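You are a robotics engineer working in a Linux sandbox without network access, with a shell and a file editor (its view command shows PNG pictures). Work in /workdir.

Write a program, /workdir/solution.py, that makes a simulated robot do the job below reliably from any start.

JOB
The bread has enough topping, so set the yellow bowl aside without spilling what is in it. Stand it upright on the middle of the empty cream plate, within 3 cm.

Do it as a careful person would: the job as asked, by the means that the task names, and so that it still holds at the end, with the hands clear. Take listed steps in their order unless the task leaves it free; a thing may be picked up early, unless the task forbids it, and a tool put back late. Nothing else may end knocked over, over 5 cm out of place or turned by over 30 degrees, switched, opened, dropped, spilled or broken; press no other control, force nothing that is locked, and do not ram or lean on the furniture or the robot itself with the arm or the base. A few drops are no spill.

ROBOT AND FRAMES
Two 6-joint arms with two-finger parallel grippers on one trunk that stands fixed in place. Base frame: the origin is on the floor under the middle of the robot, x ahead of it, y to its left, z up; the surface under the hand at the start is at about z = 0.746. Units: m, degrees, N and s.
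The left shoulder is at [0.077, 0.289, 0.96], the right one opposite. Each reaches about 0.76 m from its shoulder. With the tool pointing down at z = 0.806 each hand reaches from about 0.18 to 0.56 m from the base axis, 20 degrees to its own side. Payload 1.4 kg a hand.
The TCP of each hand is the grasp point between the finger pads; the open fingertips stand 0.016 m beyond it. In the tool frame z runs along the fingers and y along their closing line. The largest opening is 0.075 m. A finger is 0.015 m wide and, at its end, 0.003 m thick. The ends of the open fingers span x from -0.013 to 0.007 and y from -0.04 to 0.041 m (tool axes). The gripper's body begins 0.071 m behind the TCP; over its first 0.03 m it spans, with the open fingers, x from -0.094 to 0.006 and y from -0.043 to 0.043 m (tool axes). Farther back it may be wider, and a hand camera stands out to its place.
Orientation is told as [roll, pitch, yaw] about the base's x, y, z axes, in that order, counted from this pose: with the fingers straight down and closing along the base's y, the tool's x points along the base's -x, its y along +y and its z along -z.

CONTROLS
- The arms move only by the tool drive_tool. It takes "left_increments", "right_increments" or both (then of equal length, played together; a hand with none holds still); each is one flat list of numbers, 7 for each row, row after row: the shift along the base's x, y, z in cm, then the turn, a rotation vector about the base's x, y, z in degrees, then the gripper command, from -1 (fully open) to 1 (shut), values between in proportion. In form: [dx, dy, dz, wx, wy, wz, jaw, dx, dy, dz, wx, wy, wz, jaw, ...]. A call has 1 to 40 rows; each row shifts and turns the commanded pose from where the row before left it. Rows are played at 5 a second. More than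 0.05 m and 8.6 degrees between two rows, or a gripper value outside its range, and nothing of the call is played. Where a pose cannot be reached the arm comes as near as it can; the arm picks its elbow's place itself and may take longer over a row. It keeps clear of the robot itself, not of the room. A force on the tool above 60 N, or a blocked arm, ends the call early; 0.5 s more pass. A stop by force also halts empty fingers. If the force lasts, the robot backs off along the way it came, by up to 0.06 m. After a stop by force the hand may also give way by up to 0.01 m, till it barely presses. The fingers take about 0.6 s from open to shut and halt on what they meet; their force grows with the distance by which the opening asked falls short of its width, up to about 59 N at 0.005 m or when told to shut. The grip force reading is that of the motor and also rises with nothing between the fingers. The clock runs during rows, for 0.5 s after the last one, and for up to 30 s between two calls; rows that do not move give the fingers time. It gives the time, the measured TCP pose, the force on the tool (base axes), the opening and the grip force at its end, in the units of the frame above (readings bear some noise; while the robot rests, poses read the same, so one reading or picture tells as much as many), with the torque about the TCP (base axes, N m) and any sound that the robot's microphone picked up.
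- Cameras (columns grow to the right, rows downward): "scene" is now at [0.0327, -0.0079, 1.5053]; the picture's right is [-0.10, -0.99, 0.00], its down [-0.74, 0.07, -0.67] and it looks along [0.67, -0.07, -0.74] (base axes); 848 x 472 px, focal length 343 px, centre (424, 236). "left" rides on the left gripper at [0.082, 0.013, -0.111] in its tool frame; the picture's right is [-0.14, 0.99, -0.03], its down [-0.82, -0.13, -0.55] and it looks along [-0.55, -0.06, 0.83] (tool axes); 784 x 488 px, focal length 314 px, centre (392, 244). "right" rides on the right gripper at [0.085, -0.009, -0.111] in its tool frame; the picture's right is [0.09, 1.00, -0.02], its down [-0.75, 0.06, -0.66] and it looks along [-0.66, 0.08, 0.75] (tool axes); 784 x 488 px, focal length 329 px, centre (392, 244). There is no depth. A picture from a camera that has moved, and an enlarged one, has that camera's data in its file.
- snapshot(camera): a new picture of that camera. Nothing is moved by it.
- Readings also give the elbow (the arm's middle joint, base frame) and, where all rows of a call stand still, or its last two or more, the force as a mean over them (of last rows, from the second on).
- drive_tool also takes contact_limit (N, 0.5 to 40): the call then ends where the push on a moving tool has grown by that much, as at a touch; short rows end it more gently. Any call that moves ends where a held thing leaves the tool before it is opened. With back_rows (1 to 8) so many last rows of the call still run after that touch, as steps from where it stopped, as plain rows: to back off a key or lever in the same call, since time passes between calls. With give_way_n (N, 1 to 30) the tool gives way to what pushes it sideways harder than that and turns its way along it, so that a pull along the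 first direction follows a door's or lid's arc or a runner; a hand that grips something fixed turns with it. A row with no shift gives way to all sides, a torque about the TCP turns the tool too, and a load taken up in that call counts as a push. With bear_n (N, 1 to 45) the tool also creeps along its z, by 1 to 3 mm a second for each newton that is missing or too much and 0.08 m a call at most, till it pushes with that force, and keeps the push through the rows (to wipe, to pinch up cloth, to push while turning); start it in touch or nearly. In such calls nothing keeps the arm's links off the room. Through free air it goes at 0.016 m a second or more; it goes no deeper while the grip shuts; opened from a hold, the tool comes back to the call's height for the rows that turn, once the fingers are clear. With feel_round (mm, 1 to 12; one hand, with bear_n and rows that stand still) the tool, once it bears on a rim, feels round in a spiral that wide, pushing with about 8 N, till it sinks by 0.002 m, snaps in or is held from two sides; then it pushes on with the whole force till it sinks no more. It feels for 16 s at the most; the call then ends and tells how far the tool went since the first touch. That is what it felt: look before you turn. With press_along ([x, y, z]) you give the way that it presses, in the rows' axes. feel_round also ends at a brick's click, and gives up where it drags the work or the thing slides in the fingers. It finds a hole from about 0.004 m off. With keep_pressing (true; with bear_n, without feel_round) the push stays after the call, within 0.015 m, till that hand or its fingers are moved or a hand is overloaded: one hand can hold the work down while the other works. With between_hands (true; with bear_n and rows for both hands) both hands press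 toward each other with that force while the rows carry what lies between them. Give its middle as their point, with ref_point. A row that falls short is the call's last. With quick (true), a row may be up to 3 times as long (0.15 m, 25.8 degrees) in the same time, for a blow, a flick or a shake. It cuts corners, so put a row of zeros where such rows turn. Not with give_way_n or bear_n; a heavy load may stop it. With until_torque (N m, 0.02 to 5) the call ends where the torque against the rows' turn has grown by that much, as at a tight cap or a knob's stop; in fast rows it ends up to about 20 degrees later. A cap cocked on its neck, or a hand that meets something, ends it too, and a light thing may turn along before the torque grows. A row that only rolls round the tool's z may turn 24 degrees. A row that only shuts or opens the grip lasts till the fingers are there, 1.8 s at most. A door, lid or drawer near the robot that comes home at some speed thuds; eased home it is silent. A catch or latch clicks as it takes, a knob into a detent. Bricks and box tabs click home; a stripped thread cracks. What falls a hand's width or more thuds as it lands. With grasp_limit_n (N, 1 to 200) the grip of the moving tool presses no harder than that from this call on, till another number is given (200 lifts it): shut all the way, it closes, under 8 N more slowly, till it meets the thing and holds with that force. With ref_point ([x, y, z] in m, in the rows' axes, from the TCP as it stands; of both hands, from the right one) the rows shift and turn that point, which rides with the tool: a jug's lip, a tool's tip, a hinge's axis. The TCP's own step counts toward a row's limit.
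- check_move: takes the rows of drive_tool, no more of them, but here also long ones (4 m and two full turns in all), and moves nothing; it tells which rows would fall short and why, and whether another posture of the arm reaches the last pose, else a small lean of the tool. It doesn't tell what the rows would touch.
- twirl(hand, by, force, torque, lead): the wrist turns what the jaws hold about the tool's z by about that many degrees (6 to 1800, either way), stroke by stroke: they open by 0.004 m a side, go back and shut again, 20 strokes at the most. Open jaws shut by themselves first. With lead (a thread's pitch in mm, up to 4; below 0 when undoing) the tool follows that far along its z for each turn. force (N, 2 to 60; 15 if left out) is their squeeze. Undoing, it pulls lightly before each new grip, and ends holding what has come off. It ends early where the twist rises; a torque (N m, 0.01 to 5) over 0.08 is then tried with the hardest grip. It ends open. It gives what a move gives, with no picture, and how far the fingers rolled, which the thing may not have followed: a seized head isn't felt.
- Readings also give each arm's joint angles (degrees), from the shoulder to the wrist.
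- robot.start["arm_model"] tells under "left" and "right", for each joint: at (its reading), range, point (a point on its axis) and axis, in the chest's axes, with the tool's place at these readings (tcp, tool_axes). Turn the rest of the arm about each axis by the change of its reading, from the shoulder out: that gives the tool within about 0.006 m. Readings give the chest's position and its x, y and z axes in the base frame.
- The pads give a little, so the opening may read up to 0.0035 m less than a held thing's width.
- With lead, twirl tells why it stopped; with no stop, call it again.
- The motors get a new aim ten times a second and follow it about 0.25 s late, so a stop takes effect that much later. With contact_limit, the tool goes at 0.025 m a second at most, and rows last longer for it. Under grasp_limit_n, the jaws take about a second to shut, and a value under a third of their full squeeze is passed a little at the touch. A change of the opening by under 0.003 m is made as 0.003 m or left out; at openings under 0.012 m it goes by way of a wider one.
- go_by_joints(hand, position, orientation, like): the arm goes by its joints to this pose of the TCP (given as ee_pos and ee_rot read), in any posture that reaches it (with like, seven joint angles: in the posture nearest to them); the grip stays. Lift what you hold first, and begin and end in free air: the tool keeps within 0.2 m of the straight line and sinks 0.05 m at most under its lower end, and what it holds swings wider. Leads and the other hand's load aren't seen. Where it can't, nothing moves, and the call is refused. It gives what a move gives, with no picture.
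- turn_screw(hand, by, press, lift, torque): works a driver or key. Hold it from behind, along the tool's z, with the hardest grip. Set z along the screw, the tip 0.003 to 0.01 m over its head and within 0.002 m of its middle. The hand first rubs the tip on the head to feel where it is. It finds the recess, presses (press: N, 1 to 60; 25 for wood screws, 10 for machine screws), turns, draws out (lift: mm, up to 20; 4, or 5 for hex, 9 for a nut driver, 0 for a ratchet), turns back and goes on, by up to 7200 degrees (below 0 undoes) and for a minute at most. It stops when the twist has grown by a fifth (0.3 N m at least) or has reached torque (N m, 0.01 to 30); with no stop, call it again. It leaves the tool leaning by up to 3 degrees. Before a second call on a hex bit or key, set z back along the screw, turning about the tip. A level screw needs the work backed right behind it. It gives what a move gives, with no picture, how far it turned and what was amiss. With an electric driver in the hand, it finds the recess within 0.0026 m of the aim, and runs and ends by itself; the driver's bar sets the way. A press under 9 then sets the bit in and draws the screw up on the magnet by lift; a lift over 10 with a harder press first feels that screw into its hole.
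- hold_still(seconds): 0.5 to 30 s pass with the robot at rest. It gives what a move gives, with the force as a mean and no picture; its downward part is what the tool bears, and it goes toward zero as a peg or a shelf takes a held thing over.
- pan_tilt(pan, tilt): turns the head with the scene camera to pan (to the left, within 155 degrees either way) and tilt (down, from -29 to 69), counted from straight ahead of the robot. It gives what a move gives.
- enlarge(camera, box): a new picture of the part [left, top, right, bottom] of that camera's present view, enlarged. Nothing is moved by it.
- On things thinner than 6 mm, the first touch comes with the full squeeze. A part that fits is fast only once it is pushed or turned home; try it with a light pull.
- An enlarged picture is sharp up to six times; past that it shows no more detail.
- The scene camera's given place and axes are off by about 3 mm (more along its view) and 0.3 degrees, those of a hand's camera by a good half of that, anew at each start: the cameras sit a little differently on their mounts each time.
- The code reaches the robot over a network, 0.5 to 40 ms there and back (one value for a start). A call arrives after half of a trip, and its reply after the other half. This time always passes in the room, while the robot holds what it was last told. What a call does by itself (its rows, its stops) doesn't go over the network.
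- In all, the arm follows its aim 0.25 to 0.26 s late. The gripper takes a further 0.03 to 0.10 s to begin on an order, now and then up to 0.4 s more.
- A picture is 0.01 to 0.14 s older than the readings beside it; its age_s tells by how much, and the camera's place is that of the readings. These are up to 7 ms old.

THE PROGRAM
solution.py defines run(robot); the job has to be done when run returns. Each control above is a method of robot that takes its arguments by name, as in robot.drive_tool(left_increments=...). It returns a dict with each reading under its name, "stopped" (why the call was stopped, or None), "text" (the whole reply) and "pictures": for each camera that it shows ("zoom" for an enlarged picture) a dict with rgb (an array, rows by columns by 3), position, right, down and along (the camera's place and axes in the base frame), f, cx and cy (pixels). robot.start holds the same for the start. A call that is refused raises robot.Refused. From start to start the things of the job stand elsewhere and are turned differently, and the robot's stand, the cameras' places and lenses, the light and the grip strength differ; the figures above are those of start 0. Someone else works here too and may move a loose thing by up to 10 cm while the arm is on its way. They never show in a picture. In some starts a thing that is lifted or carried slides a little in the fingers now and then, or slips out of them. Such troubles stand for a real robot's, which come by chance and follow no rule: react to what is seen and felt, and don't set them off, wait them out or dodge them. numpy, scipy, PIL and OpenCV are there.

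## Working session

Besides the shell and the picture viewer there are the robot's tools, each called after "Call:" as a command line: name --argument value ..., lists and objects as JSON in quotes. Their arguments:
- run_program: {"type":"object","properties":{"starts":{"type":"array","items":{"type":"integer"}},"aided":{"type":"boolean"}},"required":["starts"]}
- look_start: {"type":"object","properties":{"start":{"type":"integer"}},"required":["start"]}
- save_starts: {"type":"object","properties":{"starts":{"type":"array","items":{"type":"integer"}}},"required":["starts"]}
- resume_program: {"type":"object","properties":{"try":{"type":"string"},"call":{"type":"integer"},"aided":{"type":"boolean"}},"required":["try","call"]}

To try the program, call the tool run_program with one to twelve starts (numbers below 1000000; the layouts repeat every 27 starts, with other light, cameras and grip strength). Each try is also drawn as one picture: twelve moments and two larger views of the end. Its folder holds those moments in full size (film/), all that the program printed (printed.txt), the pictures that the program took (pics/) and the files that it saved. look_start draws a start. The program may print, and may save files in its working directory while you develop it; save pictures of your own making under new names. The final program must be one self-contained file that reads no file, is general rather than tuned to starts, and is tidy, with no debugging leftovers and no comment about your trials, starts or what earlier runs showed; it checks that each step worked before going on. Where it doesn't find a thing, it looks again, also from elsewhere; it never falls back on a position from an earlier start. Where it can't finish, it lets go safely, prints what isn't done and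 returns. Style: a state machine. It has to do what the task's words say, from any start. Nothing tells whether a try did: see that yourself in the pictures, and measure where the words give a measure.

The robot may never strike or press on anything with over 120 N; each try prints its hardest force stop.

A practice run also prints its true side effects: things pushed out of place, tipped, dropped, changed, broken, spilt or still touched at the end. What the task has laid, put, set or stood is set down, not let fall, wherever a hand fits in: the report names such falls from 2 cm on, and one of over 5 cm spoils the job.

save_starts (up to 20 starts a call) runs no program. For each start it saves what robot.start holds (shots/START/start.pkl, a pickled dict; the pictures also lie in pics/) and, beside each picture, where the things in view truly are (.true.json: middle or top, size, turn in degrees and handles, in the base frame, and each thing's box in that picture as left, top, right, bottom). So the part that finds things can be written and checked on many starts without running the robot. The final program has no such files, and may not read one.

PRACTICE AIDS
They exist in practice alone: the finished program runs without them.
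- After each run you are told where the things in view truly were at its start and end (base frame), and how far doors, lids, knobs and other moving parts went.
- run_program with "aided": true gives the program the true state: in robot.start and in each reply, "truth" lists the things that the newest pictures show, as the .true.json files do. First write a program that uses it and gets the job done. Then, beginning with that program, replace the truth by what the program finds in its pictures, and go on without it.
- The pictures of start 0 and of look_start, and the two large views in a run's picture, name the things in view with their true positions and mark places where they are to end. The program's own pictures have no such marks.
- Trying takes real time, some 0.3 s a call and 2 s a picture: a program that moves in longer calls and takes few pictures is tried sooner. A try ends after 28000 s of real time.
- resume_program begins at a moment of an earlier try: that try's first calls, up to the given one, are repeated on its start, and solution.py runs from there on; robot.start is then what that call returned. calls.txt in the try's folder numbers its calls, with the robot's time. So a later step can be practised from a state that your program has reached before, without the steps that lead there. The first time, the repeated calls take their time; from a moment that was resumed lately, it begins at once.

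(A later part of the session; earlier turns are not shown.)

```bash
cd /workdir; python3 dev/recount.py '023*' | sed 's/_*start//'; python3 dev/cyc.py '023*' | tail -4
```

```text
d8 84:30 F17 sw-12 n14 ->16 n14 h0 
d9 30:25 F59 sw-22 n14 ->8 n9 h2    OUT 2+0
d9 84:47 F30 sw-22 n6 ->14 n12 h0 
d9 84:60 F46 sw-12 n7 ->15 n14 h0 
d9 138:73 F17 sw-12 n14 ->16 n13 h0 
d9 30:36 F18 sw-22 n11 ->9 n8 h0 
d9 138:56 F54 sw-22 n12 ->3 n12 h0 
d9 30:63 F30 sw-12 n13 ->5 n9 h0    OUT 1+0
d9 111:57 F29 sw-22 n13 ->14 n10 h0 
d9 138:0 F19 sw-12 n14 ->15 n14 h0 
d10 84:66 F30 sw-22 n13 ->12 n13 h0 
d10 111:51 F52 sw-12 n14 ->16 n14 h0 
d10 30:9 F30 sw-22 n14 ->9 n14 h0 
d10 84:74 F58 sw-12 n14 ->14 n14 h0 
d10 84:68 F19 sw-22 n14 ->15 n14 h0 
d10 30:75 F30 sw-22 n9 ->12 n8 h0 
d11 111:58 F19 sw-22 n14 ->7 n14 h0 
d11 138:71 F18 sw-12 n11 ->16 n13 h0 
d11 111:44 F51 sw-12 n14 ->20 n14 h0 
d11 111:13 F54 sw-12 n14 ->11 n12 h0 
d11 111:47 F29 sw-22 n8 ->13 n14 h0 
d11 84:7 F51 sw-22 n1 ->16 n3 h0 
d11 138:9 F30 sw-22 n14 ->10 n14 h0 
d11 138:18 F48 sw-22 n10 ->20 n5 h0    OUT 1+0
d11 84:27 F58 sw-22 n14 ->9 n11 h0 
d11 138:39 F30 sw-22 n14 ->14 n14 h0 
d12 111:66 F52 sw-22 n13 ->17 n14 h0 
d12 84:3 F51 sw-12 n11 ->14 n14 h0 
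d12 30:67 F30 sw-22 n8 ->17 n7 h0 
d12 138:74 F30 sw-12 n14 ->7 n12 h0 
d12 30:56 F18 sw-22 n12 ->13 n11 h0 
d12 84:72 F18 sw-12 n14 ->12 n14 h0 
d12 30:0 F59 sw-12 n14 ->10 n14 h0    OUT 1+0
d12 138:21 F37 sw-12 n13 ->20 n13 h0 
d12 30:71 F30 sw-12 n9 ->14 n9 h0 
d12 138:61 F18 sw-12 n10 ->15 n14 h0 
d12 111:2 F30 sw-12 n14 ->12 n14 h0 
d12 30:23 F30 sw-12 n14 ->20 n14 h0 
d12 138:29 F52 sw-22 n1 ->17 n12 h0 
d12 138:76 F30 sw-22 n9 ->19 n8 h0 
d12 84:44 F18 sw-12 n14 ->15 n14 h0 
d12 30:1 F30 sw-12 n14 ->12 n14 h0 
d13 111:3 F18 sw-12 n14 ->17 n14 h0 
d13 138:77 F58 sw-22 n13 ->6 n10 h0 
d13 111:38 F18 sw-22 n14 ->12 n14 h0 
d13 138:38 F30 sw-22 n7 ->15 n6 h0 
d13 111:12 F18 sw-12 n14 ->10 n14 h0 
d13 84:32 F18 sw-12 n14 ->13 n14 h0 
d13 111:48 F30 sw-22 n14 ->12 n14 h0 
d13 138:33 F47 sw-12 n14 ->19 n13 h0 
d13 84:40 F30 sw-12 n10 ->18 n14 h0 
d13 138:10 F20 sw-12 n14 ->12 n14 h1    OUT 2+0
d13 30:58 F51 sw-22 n9 ->8 n9 h0 
d13 111:52 F38 sw-12 n14 ->15 n14 h0 
d13 30:64 F18 sw-12 n9 ->16 n9 h0 
d13 30:30 F56 sw-12 n8 ->20 n12 h0 
d13 138:58 F19 sw-22 n7 ->12 n12 h0    OUT 1+0
d13 111:24 F30 sw-12 n14 ->16 n14 h0 
d14 111:45 F59 sw-22 n14 ->15 n12 h0 
d14 138:50 F38 sw-12 n13 ->22 n14 h0 
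d14 30:26 F30 sw-22 n11 ->8 n7 h0 
d14 84:56 F51 sw-22 n13 ->19 n5 h0 
d14 111:22 F30 sw-12 n14 ->13 n14 h0 
d14 84:63 F54 sw-12 n14 ->15 n14 h0 
d14 84:77 F30 sw-22 n14 ->17 n10 h0 
d14 84:9 F58 sw-22 n14 ->10 n5 h0 
d14 138:49 F59 sw-22 n9 ->17 n6 h0 
d14 138:44 F48 sw-12 n14 ->18 n14 h0 
d14 30:11 F57 sw-12 n14 ->16 n14 h0 
d14 30:8 F31 sw-22 n14 ->14 n11 h0 
d14 30:65 F19 sw-22 n9 ->7 n8 h0 
d14 30:69 F30 sw-22 n6 ->19 n7 h0 
d15 30:46 F29 sw-22 n8 ->17 n8 h0 
d15 84:12 F54 sw-12 n14 ->14 n14 h0 
d15 111:62 F42 sw-12 n14 ->16 n13 h0 
d15 84:52 F29 sw-12 n14 ->15 n14 h0 
d15 30:28 F30 sw-22 n5 ->18 n8 h0 
d16 30:13 F54 sw-12 n14 ->14 n14 h0 
d16 30:2 F19 sw-12 n14 ->12 n14 h0 
d16 138:8 F59 sw-22 n11 ->21 n9 h0 
d16 84:26 F50 sw-22 n7 ->19 n10 h0 
d16 30:7 F19 sw-22 n6 ->18 n12 h0 
d16 30:38 F30 sw-22 n10 ->18 n9 h0 
d16 84:8 F30 sw-22 n14 ->15 n13 h0 
d16 84:75 F18 sw-22 n14 ->15 n14 h0 
d16 111:50 F54 sw-12 n8 ->12 n14 h0 
d16 111:23 F30 sw-12 n14 ->17 n14 h0 
d17 30:12 F30 sw-12 n14 ->14 n14 h0 
d17 111:64 F41 sw-12 n14 ->15 n14 h0 
d17 111:34 F30 sw-12 n14 ->18 n14 h0 
d17 138:16 F52 sw-22 n8 ->20 n10 h0    OUT 0+1
d17 84:28 F53 sw-22 n14 ->11 n13 h0 
d17 111:11 F34 sw-12 n14 ->20 n14 h0 
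d17 30:41 F50 sw-12 n13 ->15 n13 h0 
F [15,25) n107 P4 L26 keep0.90 | [25,40) n102 P1 L36 keep0.91 | [40,300) n111 P3 L32 keep0.90 |
swing [-40,-20) n160 P2 L46 keep0.89 | [-20,-10) n160 P6 L48 keep0.92 |
slope [9,12) n161 P6 L52 keep0.89 | [12,15) n159 P2 L42 keep0.92 |
depth [4,7) n5 P0 L0 keep0.96 | [7,10) n33 P1 L12 keep0.92 | [10,13) n126 P5 L37 keep0.89 | [13,16) n110 P1 L34 keep0.90 | [16,30) n46 P1 L11 keep0.93 |
```

```bash
cd /workdir && wc -l dev/*.py && cat dev/build.sh && cat dev/p1_vision.py
```

```text
    40 dev/base.py
    16 dev/cyc.py
    14 dev/dbgfit.py
    21 dev/evalbowl.py
    50 dev/exp_cycles.py
   838 dev/final.py
    23 dev/hook_force.py
    15 dev/hook_grips.py
    50 dev/kin.py
     9 dev/mont.py
   325 dev/p1_vision.py
   185 dev/p2_arm.py
   328 dev/p3_job.py
    61 dev/p4_dev.py
    26 dev/prof.py
    34 dev/prof2.py
    33 dev/rec.py
    18 dev/recount.py
    12 dev/sumforce.py
    10 dev/sumgrip.py
    14 dev/t_prof.py
    15 dev/t_vis.py
     8 dev/zooms.py
  2145 total
#!/bin/bash
cd /workdir; cat dev/p1_vision.py dev/p2_arm.py dev/p3_job.py > dev/final.py
if [ "$1" = dev ]; then cat dev/final.py dev/p4_dev.py $2 > solution.py; else cp dev/final.py solution.py; fi
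python3 -m py_compile solution.py
"""Stand the yellow bowl upright on the middle of the empty cream plate.

The head camera finds both dishes. One hand pinches the bowl's wall at the rim, guided by its
own camera, carries it low and level, and lowers it until it rests. Where no single hand reaches
both places, the bowl is set down half way and the other hand takes over.
Lengths are in metres; angles are in degrees unless they are joint vectors.
"""
from dataclasses import dataclass

import cv2
import numpy as np
from scipy.optimize import least_squares
from scipy.spatial.transform import Rotation

UP = np.array([0.0, 0.0, 1.0])

# The dishes as stacks of rings: (depth under the rim, radius).
BOWL_RINGS = np.array([(0.001, 0.0605), (0.012, 0.0575), (0.020, 0.0555), (0.028, 0.053),
                       (0.035, 0.0495), (0.041, 0.0445), (0.046, 0.0355)])
PLATE_RINGS = np.array([(0.001, 0.075), (0.004, 0.074)])
BOWL_RADIUS, BOWL_HEIGHT, BOWL_FOOT = 0.060, 0.050, 0.033
PLATE_RADIUS, PLATE_HEIGHT, PLATE_FLOOR = 0.075, 0.019, 0.010
WALL_RADIUS, WALL_SLOPE = 0.056, 9.0  # just under the bowl's rim; the slope is from the vertical
CHIP_WIDTH, CHIP_HEIGHT = 0.012, 0.008
NOMINAL_TABLE = 0.75  # only seeds the search; the height is measured


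def unit(v):
    return v / np.linalg.norm(v)


def flat(v):
    return np.array([v[0], v[1], 0.0])


def apart(a, b):
    """Horizontal distance."""
    return float(np.hypot(a[0] - b[0], a[1] - b[1]))


def turn(rotation_vector):
    return Rotation.from_rotvec(rotation_vector, degrees=True).as_matrix()


def turn_between(start, end):
    return Rotation.from_matrix(end @ start.T).as_rotvec(degrees=True)


def swing_onto(a, b):
    """The shortest turn that takes unit vector a to b, as a rotation vector."""
    cross = np.cross(a, b)
    sine = np.linalg.norm(cross)
    return cross / max(sine, 1e-9) * np.degrees(np.arctan2(sine, a @ b))


def capped(v, limit):
    return v * min(1.0, limit / max(np.linalg.norm(v), 1e-9))


# ---------------------------------------------------------------- seeing

@dataclass
class Dish:
    rim: np.ndarray       # middle of the rim
    axis: np.ndarray      # from the foot to the rim
    showing: float = 0.0  # share of the outline that nothing hides
    seen: float = 0.0     # share of the outline that edges confirm

    @property
    def tilt(self):
        return float(np.linalg.norm(swing_onto(self.axis, UP)))


class View:
    """A picture with its camera."""

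    def __init__(self, picture):
        self.origin = np.array(picture["position"], float)
        self.axes = np.array([picture["right"], picture["down"], picture["along"]], float)
        self.focal = picture["f"]
        self.centre = np.array([picture["cx"], picture["cy"]]) - 0.5
        self.rgb = cv2.GaussianBlur(np.asarray(picture["rgb"], np.float32), (0, 0), 0.8)
        self.size = np.array(self.rgb.shape[1::-1])
        warm = self.rgb[..., :2].mean(axis=2)
        self.yellowness = (warm - self.rgb[..., 2]) / (warm + 12)
        self.log_rgb = np.log(self.rgb + 12)
        self.white = np.percentile(self.rgb[::4, ::4].mean(axis=2), 85)
        self.free = np.zeros(self.yellowness.shape, np.uint8)
        self.free[2:-2, 2:-2] = 1

    def project(self, points):
        local = (points - self.origin) @ self.axes.T
        return self.centre + self.focal * local[..., :2] / np.maximum(local[..., 2:], 0.01)

    def ray(self, pixel):
        return unit(np.append((pixel - self.centre) / self.focal, 1.0) @ self.axes)

    def on_level(self, pixel, z):
        ray = self.ray(pixel)
        return self.origin + ray * (z - self.origin[2]) / min(ray[2], -0.05)

    def scale(self, point):
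        """Pixels per metre at a point."""
        return self.focal / max((point - self.origin) @ self.axes[2], 0.03)

    def hide(self, pixels, margin):
        """Disregard the convex patch round these pixels from now on."""
        hull = cv2.convexHull(np.clip(pixels, -5000, 5000).round().astype(np.int32))
        cv2.fillConvexPoly(self.free, hull, 0)
        cv2.polylines(self.free, [hull], True, 0, 2 * margin)

    def shows(self, pixels):
        index = np.clip(pixels, 0, self.size - 1).round().astype(int)
        return self.free[index[..., 1], index[..., 0]] > 0

    @staticmethod
    def sample(layer, pixels):
        pixels = np.clip(pixels, -10, 10000).astype(np.float32)
        return cv2.remap(layer, pixels[..., 0], pixels[..., 1], cv2.INTER_LINEAR,
                         borderMode=cv2.BORDER_REPLICATE)


def circle(count):
    angles = np.linspace(0, 2 * np.pi, count, endpoint=False)
    return np.column_stack([np.cos(angles), np.sin(angles)])


RING = circle(180)
NORMALS = circle(90)
CREAM = np.array([1.0, 0.0, -0.6], np.float32)  # weights of log red, green and blue


def outline(view, rings, dish):
    """For each of NORMALS, the pixel at which the dish's outline faces that way."""
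    across = unit(np.cross(dish.axis, [1.0, 0.0, 0.0]))
    spokes = RING @ np.array([across, np.cross(dish.axis, across)])
    points = dish.rim - rings[:, :1, None] * dish.axis + rings[:, 1:, None] * spokes
    pixels = view.project(points.reshape(-1, 3))
    return pixels[(pixels @ NORMALS.T).argmax(axis=0)]


@dataclass
class Fit:
    """Fits a dish's outline to a picture. What is known beforehand steadies height and tilt."""
    view: View
    rings: np.ndarray
    prior: Dish
    height_doubt: float
    tilt_doubt: float
    pinched_at: np.ndarray = None  # a point that lies in the wall

    def to_edges(self, dish, edges, valid, tolerance):
        def build(x):
            return Dish(x[:3] / 1000, unit(self.prior.axis + np.radians(flat(x[3:]))))

        def misses(trial):
            # Where the outer wall shows, an edge is either the rim's or the wall's.
            rim, wall = (((outline(self.view, rings, trial) - edges) * NORMALS).sum(axis=1)
                         for rings in (self.rings[:1], self.rings))
            return np.where(np.abs(rim) < np.abs(wall), rim, wall)[valid] / tolerance

        def residuals(x):
            trial = build(x)
            miss = misses(trial)
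            known = [*(x[3:] / self.tilt_doubt), (trial.rim[2] - self.prior.rim[2]) / self.height_doubt]
            if self.pinched_at is not None:
                radius = np.linalg.norm(np.cross(self.pinched_at - trial.rim, trial.axis))
                known.append((radius - WALL_RADIUS) / 0.001)
            return np.append(np.sign(miss) * np.sqrt(np.log1p(miss ** 2)), known)

        lean = np.degrees(dish.axis * self.prior.axis[2] / dish.axis[2] - self.prior.axis)[:2]
        found = build(least_squares(residuals, np.append(dish.rim * 1000, lean), max_nfev=15, ftol=1e-3).x)
        found.seen = float((np.abs(misses(found)) < 1.5).sum() / len(NORMALS))
        found.showing = float(self.view.shows(outline(self.view, self.rings, found)).mean())
        return found

    def trace(self, dish, edge_strength, reach):
        """Seek the strongest edges within reach across the outline, and fit to them."""
        view = self.view
        half = max(reach * view.scale(dish.rim), 2.5)
        offsets = np.arange(-half, half, 0.5)
        lines = outline(view, self.rings, dish)[:, None] + offsets[:, None] * NORMALS[:, None]
        inner, outer = lines - 1.5 * NORMALS[:, None], lines + 1.5 * NORMALS[:, None]
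        strength = edge_strength(view, inner, outer) * view.shows(outer) * view.shows(inner)
        valid = strength.max(axis=1) > 1
        if valid.sum() < 10:
            return Dish(dish.rim, dish.axis)
        edges = lines[np.arange(len(lines)), strength.argmax(axis=1)]
        return self.to_edges(dish, edges, valid, max(0.8, 0.2 * half))


def bowl_edge(view, inner, outer):
    """Over 1 at a sharp edge where yellow ends, unless it ends at the dark contents."""
    step = view.sample(view.log_rgb, inner) - view.sample(view.log_rgb, outer)
    within, beyond = 1.5 * inner - 0.5 * outer, 1.4 * outer - 0.4 * inner
    inside, outside = view.sample(view.yellowness, within), view.sample(view.yellowness, beyond)
    ending = np.clip((inside - outside) / 0.08, 0, 1) * np.clip((0.45 - outside) / 0.2, 0, 1)
    pale = view.sample(view.rgb, beyond).mean(axis=-1) > 0.3 * view.white
    return np.abs(step).max(axis=-1) * ending * pale / 0.10


def plate_edge(view, inner, outer):
    """Over 1 at a sharp edge that is lighter or warmer on its inside."""
    return (view.sample(view.log_rgb, inner) - view.sample(view.log_rgb, outer)) @ CREAM / 0.035


def filled(view, rings, dish):
    mask = np.zeros(view.yellowness.shape, np.uint8)
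    corners = np.clip(outline(view, rings, dish), -5000, 5000)
    return cv2.fillConvexPoly(mask, corners.round().astype(np.int32), 1) > 0


def bare_rim(view, bowl):
    """Which of NORMALS meet the rim itself, not the outer wall, which mirrors the table."""
    gap = outline(view, BOWL_RINGS, bowl) - outline(view, BOWL_RINGS[:1], bowl)
    return (gap * NORMALS).sum(axis=1) < 0.01


def largest_patches(mask):
    """Pixels of the largest patches, and of the two largest together, as a finger may part them."""
    _, labels, stats, _ = cv2.connectedComponentsWithStats(mask.astype(np.uint8))
    order = 1 + np.argsort(-stats[1:, cv2.CC_STAT_AREA])[:4]
    patches = [np.argwhere(labels == label)[:, ::-1].astype(np.int32) for label in order]
    return patches + [np.vstack(patches[:2])] if len(patches) > 1 else patches


def find_bowl(view, expected, within, height_doubt=0.03, tilt_doubt=15.0, pinched_at=None):
    """The yellow thing that best fits the bowl's shape within some distance of where expected."""
    yellow = view.yellowness > 0.45
    rough = Fit(view, BOWL_RINGS, expected, height_doubt, tilt_doubt / 3, pinched_at)
    fine = Fit(view, BOWL_RINGS, expected, height_doubt, tilt_doubt, pinched_at)
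    guesses, found = [expected], []
    for patch in largest_patches(yellow):
        bowl = Dish(view.on_level(patch.mean(axis=0), expected.rim[2] - 0.015) + 0.015 * UP, expected.axis)
        radius = BOWL_RADIUS * view.scale(bowl.rim)
        if apart(bowl.rim, expected.rim) < within + BOWL_RADIUS and len(patch) > max(0.5 * radius ** 2, 60):
            hull = cv2.convexHull(patch).reshape(-1, 2)
            edges = hull[(hull @ NORMALS.T).argmax(axis=0)] + NORMALS
            showing = view.shows(edges)
            for tolerance in (0.3, 0.1):
                bowl = rough.to_edges(bowl, edges, showing, tolerance * radius)
            guesses += [bowl, rough.to_edges(bowl, edges, showing & bare_rim(view, bowl), 0.04 * radius)]
    for bowl in guesses:
        for reach in (0.008, 0.005, 0.003):
            bowl = fine.trace(bowl, bowl_edge, reach)
        if (bowl.seen > 0.4 and apart(bowl.rim, expected.rim) < within
                and yellow[filled(view, BOWL_RINGS, bowl)].mean() > 0.3):
            found.append(bowl)
    return max(found, key=lambda bowl: bowl.seen, default=None)


def find_heap(view, bowl):
    """The way from the bowl's middle to where its contents lie thickest."""
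    dark = (view.rgb[..., 0] < 0.3 * view.white) & (view.yellowness < 0.5)
    dark &= filled(view, BOWL_RINGS[:1] * 0.92, bowl)
    density = cv2.GaussianBlur(dark.astype(np.float32), (0, 0), 0.007 * view.scale(bowl.rim))
    thickest = np.array(cv2.minMaxLoc(density)[3])
    return flat(view.on_level(thickest, bowl.rim[2] - 0.6 * BOWL_HEIGHT) - bowl.rim) * dark.any()


def level_grid(middle, half, step):
    ticks = np.arange(-half, half + step / 2, step)
    x, y = np.meshgrid(ticks, ticks, indexing="ij")
    return middle + np.stack([x, y, np.zeros_like(x)], axis=-1)


def ring_candidates(view, middle, within, count, step=0.002):
    """Middles of plate-sized rings of edges on the level of `middle`, the likeliest first."""
    grid = level_grid(middle, within + PLATE_RADIUS + 0.01, step)
    pixels = view.project(grid)
    top = cv2.GaussianBlur(view.sample(view.log_rgb, pixels) @ CREAM, (0, 0), 0.7)
    usable = cv2.erode(view.shows(pixels).astype(np.uint8), np.ones((3, 3), np.uint8))
    slopes = np.gradient(top)
    weight = usable / np.maximum(np.hypot(*slopes), 0.03)
    spokes = level_grid(np.zeros(3), PLATE_RADIUS + 0.009, step)
    length = np.linalg.norm(spokes, axis=2) + 1e-9
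    band = np.exp(-0.5 * ((length - PLATE_RADIUS) / 0.002) ** 2)
    inward = -spokes * (band / band.sum() / length)[..., None]
    score = sum(cv2.filter2D((slope * weight).astype(np.float32), -1, inward[..., k])
                for k, slope in enumerate(slopes))
    score[np.linalg.norm(grid - middle, axis=2) > within] = 0
    peaks = (score == cv2.dilate(score, np.ones((9, 9), np.uint8))) & (score > 0.04)
    return grid[peaks][np.argsort(-score[peaks])[:count]]


def bare_share(view, plate):
    """Share of the plate's visible floor that is pale and no bluer than the table round it."""
    def colours(radii):
        spokes = np.column_stack([RING, np.zeros(len(RING))])
        pixels = view.project(plate.rim + PLATE_RADIUS * radii[:, None, None] * spokes)
        free = view.shows(pixels)
        return view.sample(view.rgb, pixels).mean(axis=-1)[free], view.sample(view.yellowness, pixels)[free]

    light, warmth = colours(np.sqrt(np.linspace(0.02, 0.75, 12)))
    table_light, table_warmth = colours(np.linspace(1.3, 1.9, 5))
    if min(len(light), len(table_light)) < 50:
        return 0.0
    return float(np.mean((light > 0.5 * np.percentile(table_light, 70))
                         & (warmth > np.median(table_warmth) - 0.03)))


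def plate_rims(view, expected, within, height_doubt, tilt_doubt):
    """Plate-sized rims near where expected, the best confirmed first."""
    fit = Fit(view, PLATE_RINGS, expected, height_doubt, tilt_doubt)
    found = []
    for middle in ring_candidates(view, expected.rim, within, 6):
        plate = Dish(middle, UP)
        for reach in (0.008, 0.005, 0.003):
            plate = fit.trace(plate, plate_edge, reach)
        if plate.seen > max(0.15, 0.5 * plate.showing):
            found.append(plate)
    return sorted(found, key=lambda plate: -plate.seen)


def find_chips(view, middle, within, step=0.0015):
    """Small dark spots on a pale ground on the level of `middle`, the nearest to it first."""
    grid = level_grid(middle, within, step)
    pixels = view.project(grid)
    light = view.sample(view.rgb, pixels).mean(axis=2) * view.shows(pixels)
    ground = cv2.medianBlur(light.astype(np.uint8), 33)
    dark = (light < 0.62 * ground) | (ground < 0.3 * view.white)
    _, _, stats, centres = cv2.connectedComponentsWithStats(dark.astype(np.uint8))
    sizes = stats[:, cv2.CC_STAT_AREA] * (step / CHIP_WIDTH) ** 2
    spots = [grid[0, 0] + step * flat(centre[::-1]) for centre in centres[(0.15 < sizes) & (sizes < 5)]]
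    return sorted(spots, key=lambda spot: apart(spot, middle))
```

```bash
cd /workdir && cat dev/p2_arm.py
```

```text
class Clearance:
    """How far each place on the table is from anything that the head camera sees on it."""

    STEP, HALF = 0.005, 0.6

    def __init__(self, view, middle, ignore):
        self.grid = level_grid(middle, self.HALF, self.STEP)
        pixels = view.project(self.grid)
        top = view.sample(view.log_rgb, pixels)
        busy = cv2.morphologyEx(top, cv2.MORPH_GRADIENT, np.ones((3, 3), np.uint8)).max(axis=2) > 0.3
        busy &= view.shows(pixels)
        for dish in ignore:
            busy &= np.linalg.norm((self.grid - dish.rim)[..., :2], axis=2) > PLATE_RADIUS + 0.03
        self.distance = cv2.distanceTransform((~busy).astype(np.uint8), cv2.DIST_L2, 5) * self.STEP

    def at(self, point):
        index = np.clip((point - self.grid[0, 0])[:2] / self.STEP, 0, len(self.grid) - 1)
        return float(self.distance[tuple(index.round().astype(int))])

    def route(self, start, end):
        """Corners of a way from start to end, bent toward the robot if things stand between."""
        wanted = min(BOWL_RADIUS, self.at(start), self.at(end)) - 0.01
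        routes = [[end]] + [[(start + end) / 2 - [bend, 0, 0], end] for bend in (0.05, 0.10, 0.16)]

        def room(corners):
            legs = zip([start] + corners, corners)
            return min(wanted, *(self.at(p) for a, b in legs for p in np.linspace(a, b, 30)))

        return max(routes, key=room)


# ---------------------------------------------------------------- moving

FINGERS_DOWN = np.diag([-1.0, 1.0, -1.0])
FULL_OPENING = 0.075
SQUEEZE = 20  # N
ROW_TIME = 0.2
FAST, CARRYING, SLOW = 0.16, 0.08, 0.04  # speeds
PARK = {"left": np.array([0.25, 0.46, 0.98]), "right": np.array([0.25, -0.48, 0.98])}


class Interrupted(Exception):
    """A move ended early."""


class Linkage:
    """An arm's kinematics, to judge what it can reach."""

    def __init__(self, start, side):
        model = start["arm_model"][side]
        moving = [i for i, (low, high) in enumerate(model["range"]) if high > low]
        chest, chest_axes = np.array(start["chest position"]), np.array(start["chest axes"])
        self.home = np.radians(model["at"])[moving]
        self.limits = np.radians(model["range"])[moving].T
        self.points = np.array(model["point"])[moving] @ chest_axes + chest
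        self.axes = np.array([unit(a) for a in np.array(model["axis"])[moving] @ chest_axes])
        self.tcp = np.array(model["tcp"]) @ chest_axes + chest
        self.tool = Rotation.from_matrix((np.array(model["tool_axes"]) @ chest_axes).T).as_matrix()
        self.base = self.points[0]
        self.span = np.linalg.norm(np.diff(self.points[1:4], axis=0), axis=1).sum()

    def forward(self, joints):
        rotation, shift, points, axes = np.eye(3), np.zeros(3), [], []
        turns = Rotation.from_rotvec(self.axes * (joints - self.home)[:, None]).as_matrix()
        for point, axis, joint_turn in zip(self.points, self.axes, turns):
            points.append(rotation @ point + shift)
            axes.append(rotation @ axis)
            shift = shift + rotation @ (point - joint_turn @ point)
            rotation = rotation @ joint_turn
        return rotation @ self.tcp + shift, rotation @ self.tool, np.array(points), np.array(axes)

    def reaches(self, position, rotation):
        """Whether the pose is reached with some travel to spare in each joint and in the stretch."""
        spare = np.radians(4)
        joints = self.home
        for _ in range(40):
            tcp, tool, points, axes = self.forward(joints)
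            miss = np.append(position - tcp, 0.2 * np.radians(turn_between(tool, rotation)))
            if np.linalg.norm(miss) < 5e-4:
                return np.linalg.norm(points[3] - points[1]) < self.span - 0.010
            jacobian = np.vstack([np.cross(axes, tcp - points).T, 0.2 * axes.T])
            step = jacobian.T @ np.linalg.solve(jacobian @ jacobian.T + 1e-4 * np.eye(6), miss)
            joints = np.clip(joints + capped(step, 0.5), self.limits[0] + spare, self.limits[1] - spare)
        return False

    def bearing(self, point):
        return np.degrees(np.arctan2(point[1] - self.base[1], point[0] - self.base[0]))


class Hand:
    """One arm with its gripper and camera. Its rotations are true ones: as read, times `skew`."""

    def __init__(self, robot, side):
        self.robot, self.side = robot, side
        self.linkage = Linkage(robot.start, side)
        self.skew = np.eye(3)
        self.read(robot.start)
        self.aim, self.aim_rotation = self.position, self.read_rotation
        self.opening = FULL_OPENING

    def read(self, reply):
        self.position = np.array(reply[self.side + "_ee_pos"])
        angles = reply[self.side + "_ee_rot"]
        self.read_rotation = Rotation.from_euler("xyz", angles, degrees=True).as_matrix() @ FINGERS_DOWN
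        self.gap = reply[self.side + "_finger_gap"]

    @property
    def rotation(self):
        return self.read_rotation @ self.skew

    def play(self, steps):
        jaw = 1 - 2 * self.opening / FULL_OPENING
        for first in range(0, len(steps), 40):
            rows = [float(value) for step in steps[first:first + 40] for value in (*step, jaw)]
            reply = self.robot.drive_tool(**{self.side + "_increments": rows}, grasp_limit_n=SQUEEZE)
            self.read(reply)
            if reply["stopped"]:
                self.aim, self.aim_rotation = self.position, self.read_rotation
                raise Interrupted(reply["stopped"])

    def glide(self, position, rotation=None, speed=SLOW, rest=1):
        """Ease the commanded pose along a straight line; the tool turns as seen from the arm."""
        end_rotation = self.aim_rotation if rotation is None else rotation @ self.skew.T
        local = turn(-self.linkage.bearing(self.aim) * UP) @ self.aim_rotation
        twist = turn_between(local, turn(-self.linkage.bearing(position) * UP) @ end_rotation)
        sweep = abs(self.linkage.bearing(position) - self.linkage.bearing(self.aim))
        count = int(np.ceil(max(np.linalg.norm(position - self.aim) / (speed * ROW_TIME),
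                                (np.linalg.norm(twist) + sweep) / 5.0, 1)))
        start, steps = self.aim, []
        for t in np.linspace(0, 1, count + 1)[1:]:
            share = t * t * (3 - 2 * t)
            point = start + share * (position - start)
            tool = turn(self.linkage.bearing(point) * UP) @ turn(share * twist) @ local
            steps.append(np.append(100 * (point - self.aim), turn_between(self.aim_rotation, tool)))
            self.aim, self.aim_rotation = point, tool
        self.play(steps + [np.zeros(6)] * rest)

    def trim(self, position, tolerance):
        """Make up for what friction leaves the tool short of a position."""
        for _ in range(3):
            miss = position - self.position
            if np.linalg.norm(miss) > tolerance:
                self.glide(position + capped(self.aim + miss - position, 0.025))

    def set_opening(self, opening, rows=4):
        self.opening = opening
        self.play([np.zeros(6)] * rows)

    def reaches(self, position, rotation):
        return self.linkage.reaches(position, rotation @ self.skew.T)

    def lean_to_reach(self, position, rotation, pivot, most, rises=(0.0,)):
        """The pose leaned outward about a pivot by the least angle that brings it within reach.

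        Returns position, rotation and angle, or None.
        """
        sideways = np.cross(unit(flat(pivot - self.linkage.base)), UP)
        for angle in np.arange(0.0, most + 0.1, 1.5):
            lean = turn(angle * sideways)
            leaned = pivot + lean @ (position - pivot)
            if all(self.reaches(leaned + rise * UP, lean @ rotation) for rise in rises):
                return leaned, lean @ rotation, angle
        return None

    def look(self):
        """A picture from this hand, with the gripper masked out."""
        view = View(self.robot.snapshot(camera=self.side)["pictures"][self.side])
        correction = self.rotation @ self.read_rotation.T
        view.origin = self.position + correction @ (view.origin - self.position)
        view.axes = view.axes @ correction.T
        finger = [(x, y + self.gap / 2, z) for z, xs, thick in FINGER for x in xs for y in (0, thick)]
        for part in (finger, np.multiply(finger, (1, -1, 1)), GRIPPER_BODY):
            view.hide(view.project(self.position + np.array(part) @ self.rotation.T), 7)
        return view

    def park(self):
        if np.linalg.norm(self.position - PARK[self.side]) > 0.04:
            self.glide(PARK[self.side], FINGERS_DOWN, FAST, rest=0)


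# Sections of a finger in tool axes, (z, range of x, thickness), and the corners of the body.
FINGER = [(0.017, (-0.008, 0.005), 0.003), (-0.071, (-0.094, 0.006), 0.026)]
GRIPPER_BODY = [(x, y, z) for x in (-0.094, 0.006) for y in (-0.045, 0.045) for z in (-0.071, -0.15)]
```

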